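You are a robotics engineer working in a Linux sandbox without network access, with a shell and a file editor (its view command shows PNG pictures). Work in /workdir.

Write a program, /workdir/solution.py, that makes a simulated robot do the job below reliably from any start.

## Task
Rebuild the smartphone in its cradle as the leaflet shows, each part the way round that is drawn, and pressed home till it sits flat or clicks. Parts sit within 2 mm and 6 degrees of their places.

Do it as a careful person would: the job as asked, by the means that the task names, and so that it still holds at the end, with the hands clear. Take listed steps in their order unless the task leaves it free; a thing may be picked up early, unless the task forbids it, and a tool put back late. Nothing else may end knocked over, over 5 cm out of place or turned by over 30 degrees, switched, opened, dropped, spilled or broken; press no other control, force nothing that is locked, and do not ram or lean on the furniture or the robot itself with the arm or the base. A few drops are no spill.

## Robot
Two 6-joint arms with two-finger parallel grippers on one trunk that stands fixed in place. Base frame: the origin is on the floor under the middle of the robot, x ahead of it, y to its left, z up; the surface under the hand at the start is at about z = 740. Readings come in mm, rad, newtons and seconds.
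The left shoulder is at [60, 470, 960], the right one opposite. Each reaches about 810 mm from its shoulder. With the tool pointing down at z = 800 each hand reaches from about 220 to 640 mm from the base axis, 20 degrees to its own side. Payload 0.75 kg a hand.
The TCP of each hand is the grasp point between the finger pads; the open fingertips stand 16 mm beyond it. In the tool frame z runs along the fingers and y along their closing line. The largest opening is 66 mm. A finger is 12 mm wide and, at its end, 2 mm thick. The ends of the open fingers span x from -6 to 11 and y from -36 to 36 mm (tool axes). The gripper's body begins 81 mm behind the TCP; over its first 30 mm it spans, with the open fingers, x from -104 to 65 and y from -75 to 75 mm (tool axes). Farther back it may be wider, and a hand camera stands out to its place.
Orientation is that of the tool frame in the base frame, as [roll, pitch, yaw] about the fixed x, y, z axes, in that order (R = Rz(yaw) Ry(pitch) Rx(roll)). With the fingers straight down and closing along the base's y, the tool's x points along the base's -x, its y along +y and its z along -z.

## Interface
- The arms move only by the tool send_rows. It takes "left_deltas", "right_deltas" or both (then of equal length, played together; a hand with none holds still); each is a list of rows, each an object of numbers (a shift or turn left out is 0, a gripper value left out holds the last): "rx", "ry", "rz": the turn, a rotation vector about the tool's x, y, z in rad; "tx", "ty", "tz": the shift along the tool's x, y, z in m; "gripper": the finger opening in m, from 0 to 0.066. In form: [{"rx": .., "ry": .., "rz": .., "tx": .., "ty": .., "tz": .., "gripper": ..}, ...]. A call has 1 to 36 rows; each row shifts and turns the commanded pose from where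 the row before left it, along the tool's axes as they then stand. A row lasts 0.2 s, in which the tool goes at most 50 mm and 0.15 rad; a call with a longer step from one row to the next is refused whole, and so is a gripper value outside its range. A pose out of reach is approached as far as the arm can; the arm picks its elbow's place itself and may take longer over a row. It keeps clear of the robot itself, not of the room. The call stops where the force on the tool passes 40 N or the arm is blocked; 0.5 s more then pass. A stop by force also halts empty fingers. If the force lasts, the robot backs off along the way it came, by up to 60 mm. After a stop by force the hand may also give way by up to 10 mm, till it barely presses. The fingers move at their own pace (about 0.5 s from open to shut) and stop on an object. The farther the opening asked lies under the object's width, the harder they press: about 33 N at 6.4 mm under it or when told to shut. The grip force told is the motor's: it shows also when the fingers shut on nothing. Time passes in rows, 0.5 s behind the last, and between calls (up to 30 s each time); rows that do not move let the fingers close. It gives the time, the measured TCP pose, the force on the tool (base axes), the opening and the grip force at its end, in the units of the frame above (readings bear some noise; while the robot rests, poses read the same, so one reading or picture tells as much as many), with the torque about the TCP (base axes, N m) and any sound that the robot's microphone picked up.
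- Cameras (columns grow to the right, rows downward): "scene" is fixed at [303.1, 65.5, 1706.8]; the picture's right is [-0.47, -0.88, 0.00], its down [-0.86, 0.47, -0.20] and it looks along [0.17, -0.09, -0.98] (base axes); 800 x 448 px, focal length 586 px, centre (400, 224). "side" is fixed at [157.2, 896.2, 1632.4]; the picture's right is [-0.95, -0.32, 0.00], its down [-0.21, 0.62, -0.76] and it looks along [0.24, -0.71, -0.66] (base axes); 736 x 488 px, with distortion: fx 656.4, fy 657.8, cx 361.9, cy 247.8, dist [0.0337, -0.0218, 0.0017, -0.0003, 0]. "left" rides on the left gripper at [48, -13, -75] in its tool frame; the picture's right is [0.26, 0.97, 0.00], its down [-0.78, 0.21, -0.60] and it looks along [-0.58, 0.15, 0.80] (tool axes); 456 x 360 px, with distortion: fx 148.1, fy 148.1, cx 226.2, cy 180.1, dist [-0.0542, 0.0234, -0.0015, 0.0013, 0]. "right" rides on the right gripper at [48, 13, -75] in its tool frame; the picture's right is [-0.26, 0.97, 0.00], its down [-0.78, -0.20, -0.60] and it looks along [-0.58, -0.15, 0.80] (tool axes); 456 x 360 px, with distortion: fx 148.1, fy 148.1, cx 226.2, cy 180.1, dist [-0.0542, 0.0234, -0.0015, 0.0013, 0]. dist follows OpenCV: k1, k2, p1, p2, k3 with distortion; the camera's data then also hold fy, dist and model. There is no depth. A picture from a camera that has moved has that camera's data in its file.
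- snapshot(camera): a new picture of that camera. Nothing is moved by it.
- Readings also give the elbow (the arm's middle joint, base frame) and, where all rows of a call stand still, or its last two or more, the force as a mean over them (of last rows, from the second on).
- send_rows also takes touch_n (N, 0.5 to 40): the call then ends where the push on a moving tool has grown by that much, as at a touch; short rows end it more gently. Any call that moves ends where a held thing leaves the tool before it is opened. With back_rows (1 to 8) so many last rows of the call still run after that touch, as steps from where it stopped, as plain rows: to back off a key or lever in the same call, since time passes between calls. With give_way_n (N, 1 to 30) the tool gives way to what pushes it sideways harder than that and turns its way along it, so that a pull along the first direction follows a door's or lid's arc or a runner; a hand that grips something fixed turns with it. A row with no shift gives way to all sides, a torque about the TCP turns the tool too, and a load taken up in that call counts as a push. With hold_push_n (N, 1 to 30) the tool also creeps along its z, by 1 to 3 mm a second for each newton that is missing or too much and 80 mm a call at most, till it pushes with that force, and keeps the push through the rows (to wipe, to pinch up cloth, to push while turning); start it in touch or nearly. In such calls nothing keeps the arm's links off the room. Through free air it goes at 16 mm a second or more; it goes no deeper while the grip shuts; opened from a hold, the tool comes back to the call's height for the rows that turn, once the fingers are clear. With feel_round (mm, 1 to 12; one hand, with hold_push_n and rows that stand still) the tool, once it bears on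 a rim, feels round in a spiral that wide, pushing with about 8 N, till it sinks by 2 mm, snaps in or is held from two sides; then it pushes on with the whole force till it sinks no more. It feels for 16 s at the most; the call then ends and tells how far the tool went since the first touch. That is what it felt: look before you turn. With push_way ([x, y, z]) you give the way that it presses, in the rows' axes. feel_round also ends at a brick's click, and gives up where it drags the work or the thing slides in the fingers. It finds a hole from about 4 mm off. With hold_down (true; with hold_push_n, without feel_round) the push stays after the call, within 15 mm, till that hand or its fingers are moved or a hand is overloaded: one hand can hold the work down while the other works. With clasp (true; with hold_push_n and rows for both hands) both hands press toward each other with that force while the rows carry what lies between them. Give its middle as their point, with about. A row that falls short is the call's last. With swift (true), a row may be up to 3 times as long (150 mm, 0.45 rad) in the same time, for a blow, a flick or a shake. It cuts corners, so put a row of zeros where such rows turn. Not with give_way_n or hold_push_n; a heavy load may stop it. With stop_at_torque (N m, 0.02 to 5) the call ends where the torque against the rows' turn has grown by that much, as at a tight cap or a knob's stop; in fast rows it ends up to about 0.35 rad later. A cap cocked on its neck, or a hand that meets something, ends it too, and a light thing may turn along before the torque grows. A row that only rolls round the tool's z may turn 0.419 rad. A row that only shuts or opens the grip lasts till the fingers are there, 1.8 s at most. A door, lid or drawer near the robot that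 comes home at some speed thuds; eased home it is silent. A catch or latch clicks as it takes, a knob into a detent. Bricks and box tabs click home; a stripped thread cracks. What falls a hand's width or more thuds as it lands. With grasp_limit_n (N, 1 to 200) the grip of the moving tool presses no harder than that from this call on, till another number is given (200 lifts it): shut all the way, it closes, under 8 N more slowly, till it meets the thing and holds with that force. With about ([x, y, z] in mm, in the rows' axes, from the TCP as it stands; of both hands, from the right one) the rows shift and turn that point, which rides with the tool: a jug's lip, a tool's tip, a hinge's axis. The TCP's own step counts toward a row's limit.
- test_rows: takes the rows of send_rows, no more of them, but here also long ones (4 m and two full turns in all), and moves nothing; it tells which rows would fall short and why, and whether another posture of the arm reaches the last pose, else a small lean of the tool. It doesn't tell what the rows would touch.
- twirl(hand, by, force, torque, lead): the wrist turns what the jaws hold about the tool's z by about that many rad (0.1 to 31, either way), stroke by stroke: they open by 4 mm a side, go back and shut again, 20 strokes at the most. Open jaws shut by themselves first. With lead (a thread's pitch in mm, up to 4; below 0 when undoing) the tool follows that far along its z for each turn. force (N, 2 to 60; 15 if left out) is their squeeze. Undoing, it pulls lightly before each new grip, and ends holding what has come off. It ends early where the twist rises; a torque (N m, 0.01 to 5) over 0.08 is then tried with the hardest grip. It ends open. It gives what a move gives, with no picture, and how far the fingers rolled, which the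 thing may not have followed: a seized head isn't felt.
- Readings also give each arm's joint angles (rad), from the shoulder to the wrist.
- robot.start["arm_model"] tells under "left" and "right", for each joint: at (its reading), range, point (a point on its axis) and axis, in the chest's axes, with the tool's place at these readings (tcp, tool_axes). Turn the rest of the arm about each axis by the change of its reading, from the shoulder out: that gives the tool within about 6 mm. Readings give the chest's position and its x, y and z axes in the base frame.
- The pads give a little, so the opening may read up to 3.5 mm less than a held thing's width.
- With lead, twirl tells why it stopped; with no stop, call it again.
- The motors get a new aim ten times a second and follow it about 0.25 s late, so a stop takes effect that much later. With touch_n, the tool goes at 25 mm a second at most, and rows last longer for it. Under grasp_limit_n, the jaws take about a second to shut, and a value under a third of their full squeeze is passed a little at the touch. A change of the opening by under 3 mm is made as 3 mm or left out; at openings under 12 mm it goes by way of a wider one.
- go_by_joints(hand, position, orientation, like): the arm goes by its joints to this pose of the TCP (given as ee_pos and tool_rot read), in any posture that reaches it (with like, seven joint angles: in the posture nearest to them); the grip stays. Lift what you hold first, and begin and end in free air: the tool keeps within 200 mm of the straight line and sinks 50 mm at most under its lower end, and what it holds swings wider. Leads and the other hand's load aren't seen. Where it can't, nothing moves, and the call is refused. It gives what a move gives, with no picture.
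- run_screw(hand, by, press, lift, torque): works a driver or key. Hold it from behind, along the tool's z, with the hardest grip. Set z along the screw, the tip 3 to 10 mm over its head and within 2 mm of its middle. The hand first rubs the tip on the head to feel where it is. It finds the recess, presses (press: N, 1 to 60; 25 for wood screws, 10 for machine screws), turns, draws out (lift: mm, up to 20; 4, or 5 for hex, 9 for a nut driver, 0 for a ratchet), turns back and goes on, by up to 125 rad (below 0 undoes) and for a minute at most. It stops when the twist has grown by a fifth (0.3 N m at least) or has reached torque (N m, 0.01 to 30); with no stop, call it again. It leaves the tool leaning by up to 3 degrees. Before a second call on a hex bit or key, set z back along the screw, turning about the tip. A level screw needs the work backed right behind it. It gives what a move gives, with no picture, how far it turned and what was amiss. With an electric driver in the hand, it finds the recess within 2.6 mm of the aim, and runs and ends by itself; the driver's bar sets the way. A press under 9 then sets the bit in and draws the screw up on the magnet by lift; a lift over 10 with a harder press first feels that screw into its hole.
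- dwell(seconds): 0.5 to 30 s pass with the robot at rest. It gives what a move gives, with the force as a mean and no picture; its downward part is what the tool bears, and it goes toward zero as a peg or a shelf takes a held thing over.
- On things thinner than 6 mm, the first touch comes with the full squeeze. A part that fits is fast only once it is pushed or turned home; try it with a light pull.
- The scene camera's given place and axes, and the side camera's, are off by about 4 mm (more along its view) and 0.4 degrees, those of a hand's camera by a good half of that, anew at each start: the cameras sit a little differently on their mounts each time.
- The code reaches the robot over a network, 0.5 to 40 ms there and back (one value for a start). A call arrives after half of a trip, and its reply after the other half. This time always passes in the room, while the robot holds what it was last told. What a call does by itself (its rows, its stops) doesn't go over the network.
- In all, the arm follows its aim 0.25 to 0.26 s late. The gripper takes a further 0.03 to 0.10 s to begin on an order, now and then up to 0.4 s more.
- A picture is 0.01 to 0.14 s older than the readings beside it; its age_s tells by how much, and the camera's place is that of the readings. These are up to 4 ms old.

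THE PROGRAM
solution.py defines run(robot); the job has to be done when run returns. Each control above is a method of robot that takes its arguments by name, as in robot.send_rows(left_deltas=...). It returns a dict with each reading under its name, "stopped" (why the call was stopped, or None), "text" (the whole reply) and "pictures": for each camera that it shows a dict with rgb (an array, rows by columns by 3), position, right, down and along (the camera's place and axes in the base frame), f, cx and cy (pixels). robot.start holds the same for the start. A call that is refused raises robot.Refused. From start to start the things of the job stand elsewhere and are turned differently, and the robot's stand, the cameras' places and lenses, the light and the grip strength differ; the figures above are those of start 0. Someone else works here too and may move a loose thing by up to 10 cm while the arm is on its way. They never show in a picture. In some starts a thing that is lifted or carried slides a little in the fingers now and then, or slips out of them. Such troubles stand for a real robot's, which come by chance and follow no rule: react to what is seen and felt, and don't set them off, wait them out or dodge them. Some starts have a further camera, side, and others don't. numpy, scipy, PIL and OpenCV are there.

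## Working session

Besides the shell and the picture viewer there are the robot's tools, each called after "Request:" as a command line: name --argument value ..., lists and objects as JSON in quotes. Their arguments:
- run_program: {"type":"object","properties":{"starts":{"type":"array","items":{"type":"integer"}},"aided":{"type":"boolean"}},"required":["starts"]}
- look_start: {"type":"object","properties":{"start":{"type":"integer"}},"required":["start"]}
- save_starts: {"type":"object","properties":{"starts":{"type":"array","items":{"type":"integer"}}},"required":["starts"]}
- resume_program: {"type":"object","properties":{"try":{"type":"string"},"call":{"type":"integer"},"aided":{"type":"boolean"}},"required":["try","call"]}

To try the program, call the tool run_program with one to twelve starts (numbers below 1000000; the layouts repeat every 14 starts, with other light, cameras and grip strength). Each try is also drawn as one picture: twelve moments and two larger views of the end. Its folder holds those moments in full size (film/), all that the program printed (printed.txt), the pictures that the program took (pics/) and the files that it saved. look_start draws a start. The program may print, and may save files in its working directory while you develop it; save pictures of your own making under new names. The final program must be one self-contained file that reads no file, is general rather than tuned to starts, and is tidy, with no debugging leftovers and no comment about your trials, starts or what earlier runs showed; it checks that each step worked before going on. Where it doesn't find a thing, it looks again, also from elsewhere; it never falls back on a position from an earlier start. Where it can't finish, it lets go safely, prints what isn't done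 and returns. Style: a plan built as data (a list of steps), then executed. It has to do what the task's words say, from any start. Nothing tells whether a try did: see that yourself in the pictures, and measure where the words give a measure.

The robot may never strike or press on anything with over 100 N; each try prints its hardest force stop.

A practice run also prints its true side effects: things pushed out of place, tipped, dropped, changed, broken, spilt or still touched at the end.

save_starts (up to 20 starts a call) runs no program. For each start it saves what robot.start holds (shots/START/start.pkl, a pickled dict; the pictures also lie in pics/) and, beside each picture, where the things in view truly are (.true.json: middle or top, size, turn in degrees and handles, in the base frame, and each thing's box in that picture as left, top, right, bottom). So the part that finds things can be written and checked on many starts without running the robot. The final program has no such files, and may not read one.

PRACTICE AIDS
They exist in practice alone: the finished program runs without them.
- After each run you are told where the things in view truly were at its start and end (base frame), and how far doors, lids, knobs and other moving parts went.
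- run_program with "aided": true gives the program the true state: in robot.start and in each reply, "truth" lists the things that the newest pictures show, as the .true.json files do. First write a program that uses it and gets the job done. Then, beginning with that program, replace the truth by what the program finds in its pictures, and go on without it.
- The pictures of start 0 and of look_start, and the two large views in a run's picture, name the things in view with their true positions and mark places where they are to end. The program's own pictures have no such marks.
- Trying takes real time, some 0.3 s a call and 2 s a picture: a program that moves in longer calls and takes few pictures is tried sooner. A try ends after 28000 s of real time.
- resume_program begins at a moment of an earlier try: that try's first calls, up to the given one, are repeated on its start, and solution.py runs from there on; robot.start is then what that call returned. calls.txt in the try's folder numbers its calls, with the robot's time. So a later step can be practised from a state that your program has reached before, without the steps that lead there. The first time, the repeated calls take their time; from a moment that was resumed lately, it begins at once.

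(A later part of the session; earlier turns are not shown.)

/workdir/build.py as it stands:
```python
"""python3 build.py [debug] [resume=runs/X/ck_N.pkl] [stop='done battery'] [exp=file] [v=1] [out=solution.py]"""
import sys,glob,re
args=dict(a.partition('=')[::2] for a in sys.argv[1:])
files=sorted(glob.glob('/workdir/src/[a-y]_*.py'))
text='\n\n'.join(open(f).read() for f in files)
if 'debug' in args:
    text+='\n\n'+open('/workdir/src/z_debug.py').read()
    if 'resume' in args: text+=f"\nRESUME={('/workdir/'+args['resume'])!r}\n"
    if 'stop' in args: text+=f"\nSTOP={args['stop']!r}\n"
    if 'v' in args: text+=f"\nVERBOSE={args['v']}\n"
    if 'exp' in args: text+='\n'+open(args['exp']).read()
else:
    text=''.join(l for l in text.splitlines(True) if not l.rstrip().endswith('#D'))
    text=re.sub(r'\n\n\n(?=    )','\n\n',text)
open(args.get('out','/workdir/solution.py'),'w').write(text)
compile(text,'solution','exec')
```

```bash
cd /workdir && cat src/c_match.py
```

```text
# ------------------------------------------------------------------------------------------------ matching

RGB_TO_YCC = np.array([[.299, .587, .114], [-.169, -.331, .5], [.5, -.419, -.081]], np.float32) * 1.7
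HUE_WEIGHTS = np.float32([1, 2, 2])


def colour_of(paint):
    name, _, side = paint.partition('|')
    return RGB_TO_YCC @ np.array(PAINTS.get(name, (0, 0, 0)), np.float32) * (.72 if side else 1)


def smooth(image, sigma):
    return cv2.GaussianBlur(image, (0, 0), sigma)


def grow(mask, by):
    return cv2.dilate(mask.astype(np.uint8), cv2.getStructuringElement(cv2.MORPH_ELLIPSE, (2 * by + 1,) * 2)) > 0


def raster(bodies, x0, y0, pitch, width, height):
    """Draws (shape, pose in the camera) pairs on a grid of the plane z = 1.

    Returns each pixel's face number, its inverse depth, and the paint and body number of each face."""
    xs = (x0 + pitch * np.arange(width)).astype(np.float32)
    ys = (y0 + pitch * np.arange(height)).astype(np.float32)
    near, face = np.zeros((height, width), np.float32), np.zeros((height, width), np.int16)
    drawn = [(UNKNOWN, -1)]
    for body, (shape, T) in enumerate(bodies):
        corners, normals, first = apply(T, shape.corners), shape.normals @ T[:3, :3].T, shape.first[:-1]
        offsets = np.sum(normals * corners[first], 1)
        cells = (corners[:, :2] / np.maximum(corners[:, 2:], 1e-3) - (x0, y0)) / pitch
        low = np.clip(np.ceil(np.minimum.reduceat(cells, first)), 0, (width, height)).astype(int)
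        high = np.clip(np.floor(np.maximum.reduceat(cells, first)) + 1, 0, (width, height)).astype(int)
        behind = np.minimum.reduceat(corners[:, 2], first) < 1
        low[behind], high[behind] = 0, (width, height)
        edges = np.cross(corners[shape.next], corners)
        edges[np.abs(edges[:, 0]) < 1e-9, 0] = 1e-9
        slope, start, is_left = -edges[:, 1:2] / edges[:, :1], -edges[:, 2:] / edges[:, :1], edges[:, :1] > 0
        planes = (normals / np.minimum(offsets, -1e-3)[:, None]).astype(np.float32)
        facing = (offsets < -1e-3) & (high > low).all(1) & (np.maximum.reduceat(corners[:, 2], first) > 1)
        for f in np.flatnonzero(facing):
            ring = slice(shape.first[f], shape.first[f + 1])
            box = slice(low[f, 1], high[f, 1]), slice(low[f, 0], high[f, 0])
            x, y = xs[box[1]], ys[box[0]]
            cut = slope[ring] * y + start[ring]
            left = np.where(is_left[ring], cut, -1e9).max(0).astype(np.float32)[:, None]
            right = np.where(is_left[ring], 1e9, cut).min(0).astype(np.float32)[:, None]
            nearness = (planes[f, 1] * y + planes[f, 2])[:, None] + planes[f, 0] * x
            front = (x >= left) & (x <= right) & (nearness > near[box])
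            np.copyto(near[box], nearness, where=front)
            np.copyto(face[box], len(drawn), where=front)
            drawn.append((shape.paints[f], body))
    return face, near, drawn


def from_above(bodies, x, y, half, pitch):
    """The paints, and each pixel's paint number and height, in a square around (x, y); columns run along x, rows along y."""
    size, distance, level = 2 * int(half / pitch) + 1, 15000., apply(bodies[0][1], bodies[0][0].corners[0])[2]
    view, corner = inv(pose_of(np.diag([1., -1, -1]), (x, y, level + distance))), -(size // 2) * pitch / distance
    face, near, drawn = raster([(shape, view @ T) for shape, T in bodies], corner, corner, pitch / distance, size, size)
    paints, numbers = np.unique([paint.partition('|')[0] for paint, _ in drawn], return_inverse=True)
    return paints, numbers[face[::-1]], level + distance - 1 / np.maximum(near[::-1], .5 / distance)


class Picture:
    def __init__(self, taken, blur=.7):
        self.image = taken['rgb'].astype(np.float32) @ RGB_TO_YCC.T
        self.focal = np.array([taken['f'], taken.get('fy', taken['f'])])
        self.centre = np.array([taken['cx'], taken['cy']])
        self.size = np.array(self.image.shape[1::-1])
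        self.distortion = taken.get('dist', (0, 0, 0, 0, 0))
        U, _, V = np.linalg.svd(np.array([taken['right'], taken['down'], taken['along']], float).T)
        self.pose = pose_of(U @ V, taken['position'])
        self.blur, self.levels = blur, {}

    def sample(self, points, step):
        """The colours at which points in the camera's axes show, smoothed for a step in pixels, and which are in view."""
        if step not in self.levels:
            self.levels[step] = smooth(self.image, .8 * np.sqrt(step * step - 1)) if step > 1 else self.image
        x, y = (points[:, :2] / np.maximum(points[:, 2:], 1)).T
        k1, k2, p1, p2, _ = self.distortion
        r2 = np.minimum(x * x + y * y, 6)
        gain = 1 + r2 * (k1 + k2 * r2)
        u = self.focal[0] * (x * gain + 2 * p1 * x * y + p2 * (r2 + 2 * x * x)) + self.centre[0]
        v = self.focal[1] * (y * gain + p1 * (r2 + 2 * y * y) + 2 * p2 * x * y) + self.centre[1]
        inside = (u > 1) & (u < self.size[0] - 2) & (v > 1) & (v < self.size[1] - 2)
        u, v = (np.resize(a.astype(np.float32), (len(points) // 256 + 1, 256)) for a in (u, v))
        colours = cv2.remap(self.levels[step], u, v, cv2.INTER_CUBIC, borderMode=cv2.BORDER_REPLICATE)
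        return colours.reshape(-1, 3)[:len(points)], inside


class Template:
    """The models as the camera should see them, kept for a band of pixels along the edges of the moving ones."""

    def __init__(self, picture, moving, still, step):
        self.picture, self.step, self.empty = picture, step, True
        self.pitch = pitch = step / picture.focal[0]
        corners = np.vstack([apply(T, shape.corners) for shape, T in moving])
        seen = corners[:, :2] / np.maximum(corners[:, 2:], 5)
        self.low = low = np.maximum(seen.min(0) - 6 * pitch, -picture.centre / picture.focal)
        high = np.minimum(seen.max(0) + 6 * pitch, (picture.size - picture.centre) / picture.focal)
        width, height = np.ceil((high - low) / pitch).astype(int)
        self.size = height, width
        if min(self.size) < 8:
            return
        fine, blur = (3, picture.blur) if step == 1 else (2, .8)
        face, near, drawn = raster(moving + still, *(low - pitch * (fine - 1) / (2 * fine)), pitch / fine, width * fine, height * fine)
        drawn = [(UNKNOWN if step == 1 and paint.startswith(SHADOWY) else paint, body) for paint, body in drawn]
        paints = [UNKNOWN] + sorted({paint for paint, _ in drawn} - {UNKNOWN})
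        label = np.array([paints.index(paint) for paint, _ in drawn], np.uint8)[face]
        mine = np.array([0 <= body < len(moving) for _, body in drawn])[face]

        def pooled(mask):
            return cv2.resize(mask.view(np.uint8) * 255, (width, height), interpolation=cv2.INTER_AREA) > 0

        square, reach = np.ones((3, 3), np.uint8), int(1.5 + 1.5 * blur)
        own = cv2.dilate(near * mine, square)
        edges = pooled((cv2.dilate(label, square) != cv2.erode(label, square)) & (own > 0))
        known = ~grow(pooled((label == 0) | ~mine & (own > 0) & (near > own * 1.012)), reach)
        known[[0, 1, -2, -1]] = known[:, [0, 1, -2, -1]] = False
        band = grow(edges, reach + 2) & known
        self.at, self.core = np.nonzero(band), grow(edges, reach)[band]
        if self.core.sum() < 20:
            return
        self.empty, count = False, len(self.core)
        own, mine = (layer[fine // 2::fine, fine // 2::fine] for layer in (own, mine))
        self.label, self.palette = label[fine // 2::fine, fine // 2::fine], np.array([colour_of(p) for p in paints])  #D
        self.inner = ~grow(~mine, reach + 1)[band]
        nearness = np.where(mine, cv2.dilate(own, square), cv2.dilate(own, np.ones((2 * reach + 5,) * 2, np.uint8)))[band]
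        self.points = np.c_[low[0] + pitch * self.at[1], low[1] + pitch * self.at[0], np.ones(count)] / np.maximum(nearness, 1e-4)[:, None]
        slot = np.full(self.size, -1)
        slot[band] = np.arange(count)
        beside = (slot[self.at[0] + dy, self.at[1] + dx] for dy, dx in ((0, 1), (0, -1), (1, 0), (-1, 0)))
        self.beside = [np.where(other < 0, slot[band], other) for other in beside]
        shares, colours = [], []
        self.kept = []  #D
        for number, box in enumerate(ndimage.find_objects(label), 1):
            if box is None:
                continue
            y, x = (slice(max(b.start // fine - reach - 2, 0), min(b.stop // fine + reach + 3, n)) for b, n in zip(box, self.size))
            rows = slot[y, x]
            if rows.max() >= 0:
                patch = (label[y.start * fine:y.stop * fine, x.start * fine:x.stop * fine] == number).astype(np.float32)
                patch = smooth(cv2.resize(patch, rows.shape[::-1], interpolation=cv2.INTER_AREA), blur)
                shares.append(np.zeros((2, count), np.float32))
                shares[-1][:, rows[rows >= 0]] = patch[rows >= 0], (smooth(patch, .9) if step == 1 else patch)[rows >= 0]
                colours.append(colour_of(paints[number]))
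                self.kept.append(paints[number])  #D
        self.bright_share, self.hue_share = np.stack(shares, 2)
        self.colours = self.nominal = np.array(colours)
        self.trust = np.ones(count, np.float32)

    def painted(self, colours):
        return np.hstack([self.bright_share @ colours[:, :1], self.hue_share @ colours[:, 1:]])

    def gradients(self, values):
        east, west, south, north = (values[other] for other in self.beside)
        return (east - west) / 2, (south - north) / 2, east + west + south + north - 4 * values

    def around(self, values, sigma):
        sheet = np.zeros(self.size + values.shape[1:], np.float32)
        sheet[self.at] = values
        box = (int(2.4 * sigma) | 1,) * 2
        return (smooth(sheet, sigma) if sigma < 2 else cv2.blur(cv2.blur(sheet, box), box))[self.at]

    def explain(self, shift, freedom):
        """What is left of the picture once light and paints are fitted, with the moving bodies shifted."""
        image, self.inside = self.picture.sample(apply(shift, self.points), self.step)
        weight = self.inside * (self.trust + .02)
        sums = self.around(np.c_[weight * image[:, 0], weight * (self.bright_share @ self.colours[:, 0])], 5) + 1e-2
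        shade = sums[:, 0] / sums[:, 1]
        level = (weight @ image[:, 0] + 1) / (weight @ (self.bright_share @ self.nominal[:, 0]) + 1)
        image /= (np.clip(shade * (weight.sum() + 1e-6) / (weight @ shade + 1e-6), .3, 3) * level)[:, None]
        if freedom:
            ridge, fitted = 1.5 / freedom, []
            for share, channels in ((self.bright_share, slice(0, 1)), (self.hue_share, slice(1, 3))):
                weighted = (share * weight[:, None]).T
                fitted.append(np.linalg.solve(weighted @ share + ridge * np.eye(len(weighted)),
                                              weighted @ image[:, channels] + ridge * self.nominal[:, channels]))
            self.colours = np.hstack(fitted).astype(np.float32)
        self.image, self.model = image, self.painted(self.colours)
        return image - self.model

    def normal_equations(self, shift, anchor, freedom, scale):
        """Least squares for a further shift, counted in the axes of anchor."""
        rest = self.explain(shift, freedom)
        gx, gy, bend = self.gradients(self.model)
        slope = (gx * gx + gy * gy).sum(1)
        use = self.core & self.inside & (slope > 12)
        bend = bend[:, 0] * use
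        self.softer = float((self.trust * bend) @ rest[:, 0] / ((self.trust * bend) @ bend + 1e3))
        rest[:, 0] -= self.softer * bend
        local = self.around(np.c_[(rest * rest).sum(1), slope], .8)
        self.trust = (1 / (1 + local[:, 0] / (3 * scale ** 2 + .5 * local[:, 1]))).astype(np.float32)
        points, weight, gx, gy, rest = self.points[use], self.trust[use] / (1 + slope[use] / 2500), gx[use], gy[use], rest[use]
        flows = []
        for axis in (0, 1):
            way = np.zeros_like(points)
            way[:, axis], way[:, 2] = 1, -points[:, axis] / points[:, 2]
            way /= self.pitch * points[:, 2:]
            flows.append(np.hstack([way @ anchor[:3, :3], np.cross(points - anchor[:3, 3], way) @ anchor[:3, :3]]))
        U, V = flows
        self.last = use, weight, U, V, gx, gy, rest  #D
        xx, xy, yy = ((weight * (a * b).sum(1))[:, None] for a, b in ((gx, gx), (gx, gy), (gy, gy)))
        noise = 8 * max(weight @ (rest * rest).sum(1) / (weight.sum() + 1e-6), 30)
        return ((U.T @ (xx * U + xy * V) + V.T @ (xy * U + yy * V)) / noise,
                -(U.T @ (weight * (gx * rest).sum(1)) + V.T @ (weight * (gy * rest).sum(1))) / noise)

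    def likeness(self):
        """How well the fine structure of the picture goes with that of the model, from -1 to 1."""
        if self.empty:
            return 0.
        inside = self.inside[:, None].astype(np.float32)
        weight = self.around(inside[:, 0], 2.5)[:, None] + 1e-3
        a, b = ((layer - self.around(layer * inside, 2.5) / weight) * inside * self.core[:, None] * HUE_WEIGHTS
                for layer in (self.image, self.painted(.2 * self.nominal + .8 * self.colours)))
        return float((a * b).sum() / np.sqrt((a * a).sum() * (b * b).sum() + 1e-6))

    def support(self, marks=False):
        """The share of the model's edges that the picture shows too, in the colours they should have.

        With marks, only the edges inside the outline count, and against the model if they hardly show."""
        if self.empty:
            return 0.
        seen, drawn = (np.hstack(self.gradients(layer * HUE_WEIGHTS)[:2]) for layer in (self.image, self.painted(self.nominal)))
        power = (drawn * drawn).sum(1)
        weight = self.core * self.inside * (self.inner if marks else 1) * power / (power + 60)
        return float(weight @ (2 * (seen * drawn).sum(1) / ((seen * seen).sum(1) + power + 1e-3) - .25 * marks) / (weight.sum() + 5))

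    def rating(self):
        return self.likeness() + self.support() + self.support(marks=True)


def align(picture, moving, still, anchor, prior, steps):
    """Shifts the moving bodies, as one, till they match the picture; all poses are in the camera's axes.

    Returns the shift in the axes of anchor, the information that the picture gives on it, and the last template."""
    stiffness, shift, information = np.linalg.inv(prior), np.eye(4), np.zeros((6, 6))
    for step in steps:
        now, further = anchor @ shift, np.eye(4)
        template = Template(picture, [(shape, now @ inv(anchor) @ T) for shape, T in moving], still, step)
        for i in range(0 if template.empty else 9):
            freedom, scale = (1 if i else .05, 8) if step == 1 else (.03 * (i > 2), 16)
            information, pull = template.normal_equations(now @ further @ inv(now), now, freedom, scale)
            change = np.linalg.solve(information + stiffness, pull - stiffness @ untwist(shift @ further))
            further = further @ twist(change)
            if i > 1 and change @ information @ change < .1:
                break
        shift = shift @ further
    return untwist(shift), information, template
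```

```bash
cd /workdir && cat src/d_arm.py src/z_debug.py
```

```text
# ------------------------------------------------------------------------------------------------ belief

class Belief:
    """A Kalman filter over the arms' joint offsets and the poses of things, each relative to its parent."""

    def __init__(self):
        self.local, self.parent, self.slot, self.readings = {}, {}, {}, {}
        self.cov = np.zeros((0, 0))

    def put(self, name, parent, value, sigma):
        if name not in self.slot:
            self.slot[name] = slice(len(self.cov), len(self.cov) + 6)
            self.cov = np.pad(self.cov, (0, 6))
        self.local[name], self.parent[name] = value, parent
        self.cov[self.slot[name]] = self.cov[:, self.slot[name]] = 0
        self.loosen(name, sigma)

    def loosen(self, name, sigma):
        self.cov[self.slot[name], self.slot[name]] += np.diag(np.square(sigma))

    def fade(self, name, keep, sigma):
        self.local[name] = twist(keep * untwist(self.local[name]))
        self.cov[self.slot[name]] *= keep
        self.cov[:, self.slot[name]] *= keep
        self.loosen(name, sigma * np.sqrt(1 - keep ** 2))

    def locate(self, name, seen_from=None):
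        """A pose, and how it changes with the state, in its own axes."""
        T, J = np.eye(4), np.zeros((6, len(self.cov)))
        if name is not None:
            local, own = self.local[name], np.eye(6)
            if name in self.readings:
                remainder, angles = self.readings[name]
                local, own = forward(angles + self.local[name])
                local = remainder @ local
            T, J = self.locate(self.parent[name])
            T, J = T @ local, adjoint(inv(local)) @ J
            J[:, self.slot[name]] += own
        if seen_from is not None:
            origin, K = self.locate(seen_from)
            T = inv(origin) @ T
            J = J - adjoint(inv(T)) @ K
        return T, J

    def pose(self, name, seen_from=None):
        return self.locate(name, seen_from)[0]

    def hand_over(self, name, parent, sigma):
        T, J = self.locate(name, parent)
        self.cov[self.slot[name]] = J @ self.cov
        self.cov[:, self.slot[name]] = self.cov @ J.T
        self.local[name], self.parent[name] = T, parent
        self.loosen(name, sigma)

    def learn(self, J, prior, shift, information):
        """Takes in that the quantity J, expected within the covariance prior, is best estimated as shift."""
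        gain = self.cov @ J.T @ np.linalg.inv(prior)
        step = gain @ shift
        self.cov -= gain @ (prior - np.linalg.inv(np.linalg.inv(prior) + information)) @ gain.T
        self.cov = (self.cov + self.cov.T) / 2
        for name, slot in self.slot.items():
            self.local[name] = self.local[name] + step[slot] if name in self.readings else self.local[name] @ twist(step[slot])

    def family(self, name, without=()):
        children = [child for child, parent in self.parent.items() if parent == name and child not in without]
        return [name] + [member for child in children for member in self.family(child, without)]


# ------------------------------------------------------------------------------------------------ arms

SIDE = {'left': 1, 'right': -1}
SHOULDER = {hand: np.array([60., 470. * side, 960.]) for hand, side in SIDE.items()}
LINKS = [(0, 0, 0), (0, 0, 0), (59.55, 0, 300), (300, 0, 0), (0, 0, 0), (0, 0, 0)]
AXES = np.eye(3)[[2, 1, 1, 0, 1, 0]]
WRIST_TO_TOOL = pose_of([[0, 0, 1], [0, 1, 0], [-1, 0, 0]], (199.7, 0, 0))
JOINT_STOPS = np.array([(-3.05, -1.8, .25, -3.05, -1.8, -3.04), (3.05, 1.215, 3.1, 3.05, 2.19, 3.04)])
WORKING_RANGE = np.array([(-2.5, -1.5, .5, -2.2, .2, -2.9), (2.5, 1.175, 2.7, 2.2, 2.05, 2.9)])
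STAND_FRONT, STAND_TOP = 212., 828.
FRICTION = np.array([7, 16, 11, 4, 4, 5]) * 1e-3
STIFFNESS = np.array([75, 200, 170, 23, 28, 10]) * 1e3
LEVERS = spread(1, 1, 200, 200)
WOBBLE = spread(.5, .5, .005, .005)
TIP = np.array([3.5, 0, 16.6])
HAND_OUTLINE = np.array([(x, side * y, z) for x, y, z in ((-104, 35, -96), (65, 40, -81), (0, 75, -81), (3.5, 36, 16.6))
                         for side in (-1, 1)])


def forward(angles):
    """The tool's pose from the shoulder at these joint angles, and its Jacobian in the tool's own axes."""
    T, points, axes = np.eye(4), [], []
    for angle, axis, link in zip(angles - (0, 0, np.pi / 2, 0, 0, 0), AXES, LINKS):
        T = T @ pose_of(turn(axis * angle), link)
        points.append(T[:3, 3])
        axes.append(T[:3, :3] @ axis)
    T = T @ WRIST_TO_TOOL
    return T, np.hstack([np.cross(axes, T[:3, 3] - points) @ T[:3, :3], axes @ T[:3, :3]]).T


def backward(T):
    """Joint angles (elbow up, wrist bent down) for a tool pose; out of reach, the elbow comes out too straight."""
    wrist = T @ inv(WRIST_TO_TOOL)
    x, y, z = wrist[:3, 3]
    upper, fore, crook = np.hypot(*LINKS[2][::2]), LINKS[3][0], np.arctan2(*LINKS[2][::2])
    bend = np.arccos(np.clip((x * x + y * y + z * z - upper ** 2 - fore ** 2) / (2 * upper * fore), -1, 1))
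    waist = np.arctan2(y, x)
    shoulder = np.arctan2(np.hypot(x, y), z) - np.arctan2(fore * np.sin(bend), upper + fore * np.cos(bend)) - crook
    R = (turn([0, 0, waist]) @ turn([0, shoulder + bend + crook - np.pi / 2, 0])).T @ wrist[:3, :3]
    return np.array([waist, shoulder, bend + crook,
                     np.arctan2(R[1, 0], -R[2, 0]), np.arccos(np.clip(R[0, 0], -1, 1)), np.arctan2(R[0, 1], R[0, 2])])


def tip_jacobian(angles):
    tool, J = forward(angles)
    return tool[:3, :3] @ (adjoint(pose_of(None, -TIP)) @ J)[:3]


def leaning(heading, lean, height=0.):
    """The tool's pose when the fingers point toward heading, lean from the plumb line and end at this height."""
    R = turn([0, 0, heading]) @ turn([0, -lean, 0]) @ np.diag([1., -1, -1])
    point = TIP - (5 * np.clip(lean / .4, -1, 1), 0, 0)
    lowest = min(R[2] @ (TIP + (x, 0, 0) - point) for x in (-6, 6))
    return pose_of(R, (0, 0, height - lowest) - R @ point)


def row_between(A, B):
    step = untwist(inv(A) @ B) * (1e-3, 1e-3, 1e-3, 1, 1, 1)
    return dict(zip(('tx', 'ty', 'tz', 'rx', 'ry', 'rz'), map(float, step)))


class Dropped(Exception):
    pass


class Arm:
    """Leads one soft arm by the aims of its joints, allowing for their friction and for the sag it has met."""

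    def __init__(self, robot, belief, hand):
        self.robot, self.belief, self.hand = robot, belief, hand
        self.base, self.joints, self.tool, self.camera = (f'{hand} {what}' for what in ('base', 'joints', 'tool', 'camera'))
        self.sag, self.read, self.blur, self.heard, self.holding = spread(0, 3, 0, 0), None, .7, Counter(), 0.
        belief.put(self.base, None, pose_of(None, SHOULDER[hand]), spread(5, .5, .0005, .001))
        belief.put(self.joints, self.base, np.zeros(6), [.012, .008, .008, .05, .05, .05])
        belief.put(self.tool, self.joints, np.eye(4), WOBBLE)
        self.take(robot.start)
        self.aim = self.angles
        mount = inv(self.read) @ Picture(robot.start['pictures'][hand]).pose
        belief.put(self.camera, self.tool, mount, spread(2.2, 2.2, .006, .006))

    def take(self, reply):
        """Takes in the readings of a reply."""
        def told(what):
            return np.array(reply[f'{self.hand}_{what}'], float)

        read = pose_of(Rotation.from_euler('xyz', told('tool_rot')).as_matrix(), told('ee_pos'))
        if self.read is not None:
            moved = untwist(inv(self.read) @ read) * LEVERS
            self.belief.fade(self.tool, np.exp(-np.linalg.norm(moved) / 200), WOBBLE)
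        mirror = np.array([-1, 1, 1, -1, 1, -1]) if self.hand == 'left' else 1
        self.read, self.angles, self.opening = read, told('joint angles')[[0, 1, 3, 4, 5, 6]] * mirror, float(told('grip_width'))
        self.belief.readings[self.joints] = pose_of(None, -SHOULDER[self.hand]) @ read @ inv(forward(self.angles)[0]), self.angles
        self.heard.update({sound: str(reply.get('heard')).count(sound) for sound in ('snap', 'click', 'pop')})
        self.force, self.time, self.reply = told('wrist_force'), reply['time_s'], {k: v for k, v in reply.items() if k not in ('pictures', 'truth', 'arm_model')}  #D
        news = [l for l in reply['text'].split('\n') if l and not l.startswith(('left_', 'right_', 'time_s', 'chest', 'truth')) and 'joints allow' not in l and 'stops so far' not in l]  #D
        if news and reply is not self.robot.start: note('NEWS', self.time, news)  #D

    def pose(self):
        return self.belief.pose(self.tool)

    def tip(self):
        return apply(self.pose(), TIP)

    def angles_for(self, T):
        """The joint readings at which the tool truly has this pose."""
        local = self.belief.local
        return backward(inv(local[self.base]) @ T @ inv(local[self.tool])) - local[self.joints]

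    def pose_at(self, angles):
        local = self.belief.local
        return local[self.base] @ forward(angles + local[self.joints])[0] @ local[self.tool]

    def reaches(self, T, spare=0.):
        angles, (x, _, z) = self.angles_for(T), apply(T, HAND_OUTLINE).T
        in_range = (angles > WORKING_RANGE[0] + spare) & (angles < WORKING_RANGE[1] - spare)
        return bool(in_range.all() and np.all((x > STAND_FRONT) | (z > STAND_TOP)))

    def works_at(self, T, spare=0.):
        """Tells whether the hand can come down onto a pose from above."""
        return self.reaches(T, spare) and self.reaches(raised(T, 40), spare)

    def call(self, rows, **options):
        reply = self.robot.send_rows(**{self.hand + '_deltas': rows}, **options)
        self.take(reply)
        ran = not reply['stopped'] and 'out of reach' not in reply['text']
        if not ran:
            self.aim = self.angles
        if self.holding and ('left the tool' in reply['text'] or self.opening < self.holding - 2.5):
            self.holding = 0.
            raise Dropped
        return ran

    def send(self, aims, opening=None, rest=1, pace=1., **options):
        """Leads the joints' aim through these angles; tells whether all of it ran."""
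        legs = []
        for aim in np.clip(aims, *JOINT_STOPS):
            start, count, excess = legs[-1][1] if legs else self.aim, 1, 1
            while excess >= 1:
                count = int(np.ceil(count * excess))
                stops = [start + (aim - start) * i / count for i in range(count + 1)]
                poses = [forward(angles)[0] for angles in stops]
                steps = np.array([untwist(inv(A) @ B) for A, B in zip(poses, poses[1:])]).reshape(-1, 2, 3)
                excess = (np.linalg.norm(steps, axis=2) / (48, .145)).max() / pace
            legs += zip(map(row_between, poses, poses[1:]), stops[1:])
        if opening is not None:
            legs[0][0]['gripper'] = float(np.clip(opening / 1000, 0, .066))
        legs += [({}, legs[-1][1])] * rest
        for first in range(0, len(legs), 36):
            rows, stops = zip(*legs[first:first + 36])
            self.aim = stops[-1]
            if not self.call(list(rows), **options):
                return False
        return True

    def through(self, path):
        """The aims that lead the joints through these angles against their weight and friction."""
        def against_sag(angles):
            T, J = forward(angles)
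            J = np.vstack([T[:3, :3] @ J[:3], T[:3, :3] @ J[3:]]) * LEVERS[:, None]
            return np.linalg.solve(J.T @ J + 100 * np.eye(6), J.T @ (self.sag * LEVERS))

        return [now + against_sag(now) + FRICTION * np.clip((now - before) / .004, -1, 1)
                for before, now in zip([self.angles] + path, path)]

    def bracing(self, force):
        """What the aims must lie ahead of the joints for the fingertips to push with this force."""
        return np.dot(force, tip_jacobian(self.angles)) / STIFFNESS

    def lead(self, T, force):
        """Leads the tool a short way to a pose while the fingertips push with a force."""
        step = self.angles_for(T) - self.angles
        self.send([aim + self.bracing(force) for aim in self.through([self.angles + step * share for share in (.3, .7, 1)])], rest=2)

    def open(self, to, rest=2):
        self.holding = 0.
        self.send([self.aim], to, rest)

    def lift_off(self):
        """An aim at which the shoulder alone raises the hand a little; where all joints set off at once, it dips first."""
        aim = self.aim.copy()
        aim[1] = self.through([self.angles - (0, .005, 0, 0, 0, 0)])[0][1]
        return aim

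    def rise(self, by, **options):
        T = self.pose()
        self.send([self.lift_off()] + self.through([self.angles_for(raised(T, by * share)) for share in (.4, 1)]), **options)

    def way_to(self, T, ceiling, load=()):
        """Joint angles that lead up, over and down to a pose, with the hand and its load above a height in between."""
        outline = np.vstack([HAND_OUTLINE, *load])

        def lifted(pose):
            return self.angles_for(raised(pose, max(ceiling - apply(pose, outline)[:, 2].min(), 0)))

        first, last = lifted(self.pose()), lifted(T)
        count = int(np.abs(last - first).max() / .27) + 1
        return [lifted(self.pose_at(first + (last - first) * i / count)) for i in range(count + 1)]

    def run_in(self, T, rise=8., way=(), learn=1., **options):
        """Comes down onto a pose with every joint turning its set way, so that friction holds each back alike each time.

        Returns by how much the fingertips missed it."""
        goal = self.angles_for(T)
        J, wrist = tip_jacobian(goal), np.array([.016 * np.sign(goal[3]), .016, .012])
        run = np.r_[np.linalg.solve(J[:, :3], (0, 0, -rise) - J[:, 3:] @ wrist), wrist]
        ran = self.send([self.lift_off()] + self.through([*way] + [goal - share * run for share in (1, .7, .35, 0)]), **options)
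        miss = apply(T, TIP) - self.tip()
        if ran and self.reaches(T, -.03):
            share = learn if len(way) or np.linalg.norm(miss) < 3.5 else learn / 2
            (A, _), (B, _) = forward(self.angles), forward(goal)
            error = np.r_[B[:3, 3] - A[:3, 3], untwist(B @ inv(A))[3:]]
            self.sag = np.clip(self.sag + share * error, -15 / LEVERS, 15 / LEVERS)
        note(f'   run t={self.time} miss', miss, T[:3, :3] @ untwist(inv(self.pose()) @ T)[3:] * 1e3, 'F', self.force, 'sag', (self.sag * (1, 1, 1, 1e3, 1e3, 1e3)).round(), 'q', self.angles, level=2)  #D
        return miss

    def settle(self, T, aside, height, rise=8., tries=10):
        """Runs in till the fingertips are within these distances of a pose, allowing a little more each time.

        Where they stop just short time after time, they rest on something, which will do for the height."""
        short = 0
        for i in range(tries):
            miss = self.run_in(T, rise, learn=.4 if i else .7) / (1 + .08 * i)
            short = short + 1 if -2 < miss[2] < -height else 0
            if np.hypot(*miss[:2]) < aside and (abs(miss[2]) < height or short > 2):
                return True
        return False
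# ---- development harness
import traceback, io
LOG, PANELS, VERBOSE, TRACE = [], [], 1, open('trace.txt', 'w') if os.path.basename(os.getcwd()) not in ('workdir', 'src') else io.StringIO()
def note(*a, level=1):
    print(*a, file=TRACE, flush=True)
    if level <= VERBOSE: print(*a)
def log_picture(sight, arm, taken):
    b = sight.belief
    LOG.append(dict(tag=str(arm.time), cam=arm.hand, pic=taken, read=arm.reply, opening=arm.opening, blur=arm.blur, parents=dict(b.parent),
                    poses={n: b.pose(n, arm.camera) for n in b.local}, world=b.pose(arm.camera)))
    note(f'  picture {len(LOG) - 1} t={arm.time}', level=2)
def panel(tpl, scale):
    if tpl.empty: return np.zeros((20, 60, 3), np.uint8)
    B = np.linalg.inv(RGB_TO_YCC).T; h, w = tpl.size
    x, y = np.meshgrid(tpl.low[0] + tpl.pitch * np.arange(w), tpl.low[1] + tpl.pitch * np.arange(h))
    raw = tpl.picture.sample(np.c_[x.ravel(), y.ravel(), np.ones(h * w)] * 100, 1)[0].reshape(h, w, 3) @ B
    mod = tpl.palette[tpl.label] @ B; mod[tpl.at] = tpl.model @ B
    return np.hstack([cv2.resize(np.clip(a, 0, 255).astype(np.uint8)[::-1, ::-1, ::-1], None, fx=scale, fy=scale, interpolation=cv2.INTER_CUBIC) for a in (raw, mod)])
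def log_match(arm, name, tpl, finding, likeness, support):
    import dbg
    J, prior, shift, information = finding
    note(f'   see {arm.hand[0]} {name:15s} like {likeness:.2f} sup {support:.2f} shift', shift[:3], (shift[3:] * 1e3).round(), 'chi %.1f' % np.sqrt(shift @ np.linalg.solve(prior, shift)), 'blur %.2f' % arm.blur,
         level=1 if likeness < .6 or support < .35 else 2)
    if name in PARTS and (max(tpl.size) < 130 or name in ('back cover',) or likeness < .6) or likeness < .6:
        PANELS.append(dbg.label(panel(tpl, 1 if max(tpl.size) > 130 else 2), f'{len(LOG) - 1} {name[:6]} {likeness:.2f} {support:.2f}'))
class Counted:
    def __init__(self, robot, count=0): self._robot, self.count, self.start, self.Refused, self.truth = robot, count, robot.start, robot.Refused, None
    def __getattr__(self, name):
        def call(**k):
            self.count += 1
            r = getattr(self._robot, name)(**k)
            if r.get('truth'): self.truth = r['truth']
            return r
        return call
def checkpoint(job, tag):
    robot = job.robot
    state = dict(belief=vars(job.belief), arms=[{k: v for k, v in vars(a).items() if k not in ('robot', 'belief')} for a in job.arms],
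                 job={k: v for k, v in vars(job).items() if k not in ('robot', 'belief', 'arms', 'sight')}, count=robot.count)
    pickle.dump(state, open(f'ck_{robot.count}.pkl', 'wb'))
    told = ''
    for t in robot.truth or []:
        if t['name'].replace('flat ', '').startswith(tag.partition(' ')[2]): told = f"truth {t['centre']} yaw {t['yaw']} tilt {t['tilt']} {t['foot_top_z']}"
    note('CK', robot.count, tag, 't=%.0f' % max(a.time for a in job.arms), told, level=1 if tag.startswith(('held', 'placed')) else 0)
    if tag == STOP: raise KeyboardInterrupt
def restore(robot, path):
    state = pickle.load(open(path, 'rb'))
    job = Job.__new__(Job); job.robot = Counted(robot, state['count']); job.belief = Belief(); vars(job.belief).update(state['belief']); vars(job).update(state['job'])
    job.arms = []
    for d in state['arms']:
        a = Arm.__new__(Arm); vars(a).update(d, robot=job.robot, belief=job.belief); job.arms.append(a)
    job.sight = Sight(job.robot, job.belief)
    return job
def experiment(job):
    for job.step in range(getattr(job, 'step', 0), len(PLAN)):
        action, *names = PLAN[job.step]
        if action is Job.survey and 'module mat' in job.belief.local: continue
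        action(job, *names)
        if action is Job.survey:
            for n in ('cradle', *MATS, 'back cover'): note(n, untwist(job.belief.pose(n)) * (1, 1, 1, 57.3, 57.3, 57.3), level=1)
            checkpoint(job, 'survey')
    job.withdraw()
    note('FINISHED', level=-1)
RESUME = STOP = None
def run(robot):
    import dbg
    t0 = time.process_time()
    job = restore(robot, RESUME) if RESUME else Job(Counted(robot))
    try: experiment(job)
    except KeyboardInterrupt: pass
    except Exception: note(traceback.format_exc()[-700:], level=-1)
    finally:
        pickle.dump(LOG, open('log.pkl', 'wb'))
        for i in range(0, len(PANELS), 40): cv2.imwrite(f'fits{i // 40}.png', dbg.sheet(PANELS[i:i + 40]))
        note('END calls', job.robot.count, 'pictures', len(LOG), 'cpu %.0f' % (time.process_time() - t0), level=-1)
```

```bash
cd /workdir && ls runs | tail -8 && cat tmp/x4.py && cat dev/offline.py && cat tmp/flip1.py && cat tmp/s.sh
```

```text
061_start65
061_start66
061_start67
061_start68
061_start69
062_start69
063_start61
063_start68
def turn_leg(job, name):
    here = job.belief.pose(name); height_under = job.surroundings(name, here)
    face = faces_of(name)[int(here[2, 2] < 0)]
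    grips = [g._replace(pose=face @ g.pose) for g in grips_for(name, .1) if g.kind[1] > 30]
    def pick_cost(arm, grip):
        T = here @ grip.pose
        return 2 * intrusion(T, min(grip.across + 4, 66), height_under) if arm.works_at(T, .015) else np.inf
    picks = sorted((Leg(job.grip_cost(arm, name, g) + pick_cost(arm, g) / 8 - g.kind[1], arm, g, None) for arm, g in product(job.arms, grips)), key=lambda l: l.cost)
    return next((leg for pick in picks if pick.cost < np.inf for leg in job.swings(name, pick)), None)
def experiment(job):
    job.survey()
    for name in NAMES:
        for i in range(4):
            leg = turn_leg(job, name)
            before = job.belief.pose(name)[2, 2]
            job.carry(name, leg)
            try: job.find(name)
            except Unfinished: note('NOT FOUND', level=-1); i = 9
            t = [t for t in job.robot.truth if t['name'].replace('flat ', '').startswith(name)]
            note('TURN', name, leg.arm.hand, leg.grip.kind, 'before %.0f after %.0f' % (before, job.belief.pose(name)[2, 2]), job.belief.pose(name)[:2, 3].round(), [(a['centre'], a['tilt']) for a in t], level=-1)
            if i == 9: break
NAMES = ['card reader', 'chip shield', 'board cover', 'wide camera', 'earpiece']
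import sys,os,subprocess
subprocess.run('python3 /workdir/build.py debug out=/workdir/tmp/sol.py v=0',shell=True,check=True)
sys.path.insert(0,'/workdir/tmp')
import sol; from sol import *
class FakeArm:
    def __init__(s,l): s.hand=l['cam']; s.tool=s.hand+' tool'; s.camera=s.hand+' camera'; s.opening=l['opening']; s.blur=l['blur']
def scene(l,drop=(),cam=spread(.5,.5,.003,.003)):
    b=Belief(); arm=FakeArm(l)
    b.put(arm.camera,None,l['world'],cam); b.put(arm.tool,arm.camera,l['poses'][arm.tool],spread(.01,.01,1e-4,1e-4))
    for n,T in l['poses'].items():
        if n in SHAPES and n not in drop:
            p=l['parents'][n]; p=p if p in SHAPES or p==arm.tool else None
            b.put(n,p,inv(l['poses'][p])@T if p else l['world']@T,spread(.3,.2,.003,.003))
    return Sight(None,b),arm,Picture(l['pic'],arm.blur)
import sys; sys.path.insert(0,'/workdir/dev')
from offline import *
import glob,collections
by=collections.defaultdict(list)
for f in sorted(sum((glob.glob(f'runs/{p}*/log.pkl') for p in sys.argv[1:]),[])):
    L=pickle.load(open(f,'rb'))
    for i,(l,m) in enumerate(zip(L,L[1:])):
        for n,p in l['parents'].items():
            if n in PARTS and n not in (FRAME,BACK) and not (p or '').endswith('tool') and (m['parents'][n] or '').endswith('tool'):
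                s,arm,pic=scene(l); b=s.belief; pose=b.local[n]; r=[]
                for lie in (np.eye(4),flip_of(n)):
                    b.put(n,b.parent[n],pose@lie,spread(1,.5,.02,.03))
                    t=s.match(arm,pic,n)[0]; r+=[t.rating(),t.support(True)]
                by[n,'down' if '061_start69' in f and n=='card reader' and p is None else 'stand' if p else 'table'].append(r)
for k in sorted(by):
    a=np.array(by[k]); d=a[:,0]-a[:,2]
    print(*k,len(a),'up',a[:,:2].mean(0),'min',a[:,:2].min(0),'down',a[:,2:].mean(0),'diff %.2f [%.2f %.2f]'%(d.mean(),d.min(),d.max()))
python3 tmp/sum.py $(ls runs | grep "^$1_") | grep -v '^[a-z ]*: \([lr][-0-9/]*> \)\?[lr][-0-9/t]* \(D[-0-9.]*\|H[0-9/.]*\) ([0-9.,-]*)\( P[0-9]*+ ([0-9.,-]*)\)\? @[0-9]*$'
```

```bash
cd /workdir && for d in runs/063*; do echo == $d; grep -nE "FOUND|LEG|Traceback|Error|NEWS|SWING|not found" $d/trace.txt | cut -c1-220 | head -50; done
```

```text
== runs/063_start61
45:FOUND back cover [ 563.    287.5   745.17    0.21    1.23 -149.19]
61:LEG card reader right cost -38.5 heading 90 lean 44 to [404.97   1.41   1.2 ]
116:FOUND card reader [ 393.69   -0.93  741.16 -105.07 -146.02   -0.29]
118:LEG card reader left cost -35.1 heading -180 lean -36 to [400.98  -0.28   2.37]
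176:FOUND card reader [358.45 -71.27 740.94 106.34 144.01   3.93]
204:FOUND card reader [359.6  -70.02 741.76 106.34 145.07  -1.37]
206:LEG card reader right cost -35.3 heading 0 lean -36 to [400.98   0.28   0.24]
249:FOUND card reader [396.48  -0.73 738.15  -0.8    0.88  17.71]
251:LEG card reader right cost -35.3 heading 0 lean 44 to [404.97   1.41  -1.72]
308:FOUND card reader [ 394.71   -2.18  741.54 -177.73  -27.17    1.83]
310:LEG chip shield right cost -38.4 heading 0 lean 44 to [384.44  42.65  -1.6 ]
356:FOUND chip shield [374.48  36.34 742.44 171.91  51.85  -0.15]
358:LEG chip shield right cost -35.4 heading -90 lean -36 to [400.98  40.28   1.58]
399:FOUND chip shield [374.44  36.76 742.73 171.95  51.99   0.11]
401:LEG chip shield left cost -35.5 heading 0 lean -36 to [380.88 -60.52  -0.47]
457:FOUND chip shield [340.26 -34.84 740.97 171.92 -51.26  -0.35]
459:LEG chip shield left cost -35.1 heading 90 lean -36 to [360.98 -20.28  -1.58]
515:FOUND chip shield [ 340.01  -35.66  741.87 -172.11   50.23   -2.17]
517:LEG board cover right cost -38.4 heading 0 lean 44 to [364.79  21.36  -1.72]
542:NEWS 447.3 ["right hand out of reach, approached as far as the arm can: row 5 (row 5: the arm would meet the robot's body; short by 3.0 mm and 0.0 rad)", 'the right wrist leant on something, up to 5 N']
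544:NEWS 448.4 ["right hand out of reach, approached as far as the arm can: row 2 (row 2: the arm would meet the robot's body; short by 18.0 mm and 0.017 rad)", 'the right wrist leant on something, up to 5 N']
547:NEWS 449.7 ['the right wrist leant on something, up to 5 N']
548:NEWS 451.1 ['the right wrist leant on something, up to 4 N']
578:FOUND board cover [345.1   27.28 744.95 164.12  66.06   3.45]
580:LEG board cover left cost -36.1 heading -180 lean -44 to [403.06 -61.82   2.17]
629:FOUND board cover [ 345.59   26.42  743.28 -165.98  -66.48    2.78]
631:LEG board cover right cost -35.5 heading 0 lean -36 to [362.07  20.59   0.24]
648:NEWS 535.2 ['the right wrist leant on something, up to 7 N']
655:NEWS 536.4 ["right hand out of reach, approached as far as the arm can: row 2 (row 2: the arm would meet the robot's body; short by 20.0 mm and 0.017 rad)", 'the right wrist leant on something, up to 7 N']
657:NEWS 537.3 ["right hand out of reach, approached as far as the arm can: row 2 (row 2: the arm would meet the robot's body; short by 36.0 mm and 0.017 rad)", 'the right wrist leant on something, up to 7 N']
660:NEWS 539.0 ['the right wrist leant on something, up to 6 N', 'heard: thud']
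661:NEWS 539.8 ["right hand out of reach, approached as far as the arm can: row 1 (row 1: the arm would meet the robot's body; short by 3.0 mm and 0.0 rad)"]
662:NEWS 547.5 ['the right wrist leant on something, up to 6 N']
805:FOUND board cover [523.39 149.36 755.58   2.27   0.64  62.43]
807:LEG board cover left cost -35.3 heading 180 lean 44 to [404.27 -62.55  -0.36]
846:FOUND board cover [542.76 140.75 757.34   1.64  -0.8  132.14]
848:LEG wide camera right cost -39.0 heading 0 lean 44 to [366.63  43.96  -1.6 ]
903:FOUND wide camera [461.42  -5.93 740.23   0.33   0.15   1.58]
905:LEG wide camera left cost -36.1 heading -90 lean 44 to [406.63 -43.96  -1.35]
968:FOUND wide camera [ 301.31  -33.94  745.97 -179.9     0.7    -0.56]
970:LEG wide camera left cost -35.9 heading 90 lean -44 to [401.76 -41.05  -1.79]
1020:FOUND wide camera [300.94  -0.02 746.4  179.88   2.1    0.44]
1022:LEG wide camera right cost -36.0 heading -90 lean -44 to [381.76  41.05   1.79]
1067:FOUND wide camera [300.79  26.46 745.61 179.97  -0.24   0.66]
1069:LEG earpiece right cost -35.5 heading 0 lean 36 to [404.71  41.34  -1.72]
1208:FOUND earpiece [ 415.01   40.83  744.02 -177.5    -9.66    1.22]
1210:LEG earpiece left cost -36.8 heading 90 lean -44 to [401.76 -41.05  -1.79]
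1252:FOUND earpiece [ 391.05  -34.35  741.39    0.42    0.1  -123.43]
1254:LEG earpiece left cost -36.1 heading 0 lean 44 to [405.41 -43.23   1.6 ]
1305:FOUND earpiece [430.47 -56.2  743.9  170.27 -54.97   3.56]
== runs/063_start68
45:FOUND back cover [554.18 398.31 744.08  -4.63   0.75  11.48]
61:LEG card reader right cost -38.5 heading 0 lean 44 to [404.97  21.41  -1.72]
117:FOUND card reader [392.95  16.32 742.09 179.1   15.53  -1.27]
119:LEG card reader left cost -35.5 heading 0 lean -44 to [382.33  19.34  -0.24]
162:FOUND card reader [372.02  23.33 737.64  -0.56  -0.1  -17.77]
164:LEG card reader left cost -35.0 heading -90 lean 36 to [383.62  18.97  -1.2 ]
189:NEWS 164.7 ['the left forearm leant on something, up to 14 N']
195:NEWS 166.1 ["left hand out of reach, approached as far as the arm can: row 3 (row 3: the arm would meet the robot's body; short by 3.0 mm and 0.035 rad)", 'the left forearm leant on something, up to 12 N']
197:NEWS 167.1 ["left hand out of reach, approached as far as the arm can: row 2 (row 2: the arm would meet the robot's body; short by 22.0 mm and 0.052 rad)", 'the left forearm leant on something, up to 14 N']
200:NEWS 168.4 ['the left forearm leant on something, up to 16 N']
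201:NEWS 169.8 ['the left forearm leant on something, up to 15 N']
202:NEWS 171.1 ["left hand out of reach, approached as far as the arm can: row 1 (row 1: the arm would meet the robot's body; short by 6.0 mm and 0.017 rad)", 'the left wrist leant on something, up to 5 N']
230:NEWS 188.0 ['the left wrist leant on something, up to 5 N']
283:FOUND card reader [490.16  37.49 761.85  -4.89 176.11   3.34]
285:LEG card reader left cost -39.0 heading -90 lean -44 to [382.33  19.34   1.12]
428:FOUND card reader [ 491.05   29.6   760.11 -125.99 -127.84    0.5 ]
533:FOUND card reader [ 491.21   29.06  760.23 -126.71 -127.39    0.58]
535:LEG chip shield right cost -38.5 heading 0 lean 44 to [424.97  21.41  -1.72]
577:FOUND chip shield [ 413.03   22.23  741.94 -178.85  -11.57    2.43]
579:LEG chip shield left cost -35.8 heading 0 lean -44 to [382.33  19.34  -0.24]
621:FOUND chip shield [370.96  24.37 738.03  -0.01  -0.53 -18.65]
623:LEG chip shield left cost -35.1 heading 0 lean 36 to [383.62  18.97   1.72]
650:NEWS 407.9 ['the left forearm leant on something, up to 19 N']
656:NEWS 409.3 ["left hand out of reach, approached as far as the arm can: row 3 (row 3: the arm would meet the robot's body; short by 4.0 mm and 0.017 rad)", 'the left forearm leant on something, up to 19 N']
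658:NEWS 410.2 ["left hand out of reach, approached as far as the arm can: row 2 (row 2: the arm would meet the robot's body; short by 20.0 mm and 0.035 rad)", 'the left forearm leant on something, up to 13 N']
661:NEWS 411.4 ['the left forearm leant on something, up to 12 N']
662:NEWS 412.7 ['the left forearm leant on something, up to 12 N']
692:FOUND chip shield [ 355.62   18.55  744.02 -178.26  -13.45    1.99]
694:LEG chip shield left cost -36.2 heading 90 lean -44 to [382.33  19.34  -1.58]
737:FOUND chip shield [372.5   18.22 738.65   0.21  -0.35 -94.38]
739:LEG board cover left cost -38.5 heading 0 lean 44 to [404.79  58.64   1.72]
784:FOUND board cover [408.66 -64.99 757.8   -6.14  -0.26 -13.77]
786:LEG board cover right cost -38.0 heading 0 lean 44 to [404.27  82.55  -1.6 ]
839:FOUND board cover [ 393.6    74.21  744.62 -170.26  -46.31    4.61]
841:LEG board cover right cost -36.6 heading 0 lean -44 to [403.06  81.82   0.47]
885:FOUND board cover [390.16  73.7  743.4    3.87   2.04  29.86]
887:LEG board cover right cost -36.0 heading 0 lean 44 to [404.27  82.55  -1.6 ]
937:FOUND board cover [ 392.51   79.17  743.86 -167.19  -57.28    4.73]
939:LEG wide camera right cost -39.0 heading 0 lean 44 to [427.43  22.11  -1.72]
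1000:FOUND wide camera [ 305.94   42.12  747.26 -179.64   -0.34   -0.72]
1002:LEG wide camera left cost -36.4 heading 90 lean -44 to [421.97  19.44  -1.58]
1132:FOUND wide camera [ 303.49  200.42  746.44 -179.94   -1.73   -0.44]
1134:LEG wide camera right cost -35.9 heading -90 lean -44 to [421.97  20.56   1.58]
1207:FOUND wide camera [ 302.1   272.09  746.56 -179.89   -1.58   -0.5 ]
1209:LEG wide camera left cost -34.7 heading -180 lean -44 to [421.97  19.44   2.37]
1257:FOUND wide camera [302.29 268.61 746.48 179.95   0.18   0.81]
1259:LEG earpiece right cost -38.7 heading 0 lean 44 to [426.06  21.72  -1.72]
1445:FOUND earpiece [ 398.44 -106.41  745.92    0.53    0.01   81.39]
1447:LEG earpiece right cost -37.2 heading -90 lean 44 to [426.06  21.72  -0.86]
1693:Traceback (most recent call last):
```

```bash
cd /workdir && cat tmp/edit.py 2>/dev/null || cat dev/edit.py
```

```text
    path = '/workdir/src/' + path
    s = open(path).read()
    assert s.count(old) == 1, (path, old, s.count(old))
    open(path, 'w').write(s.replace(old, new))
def between(path, first, last, new):
    path = '/workdir/src/' + path
    s = open(path).read()
    a = s.index(first); b = s.index(last, a) if last else len(s)
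    open(path, 'w').write(s[:a] + new + s[b:])
```

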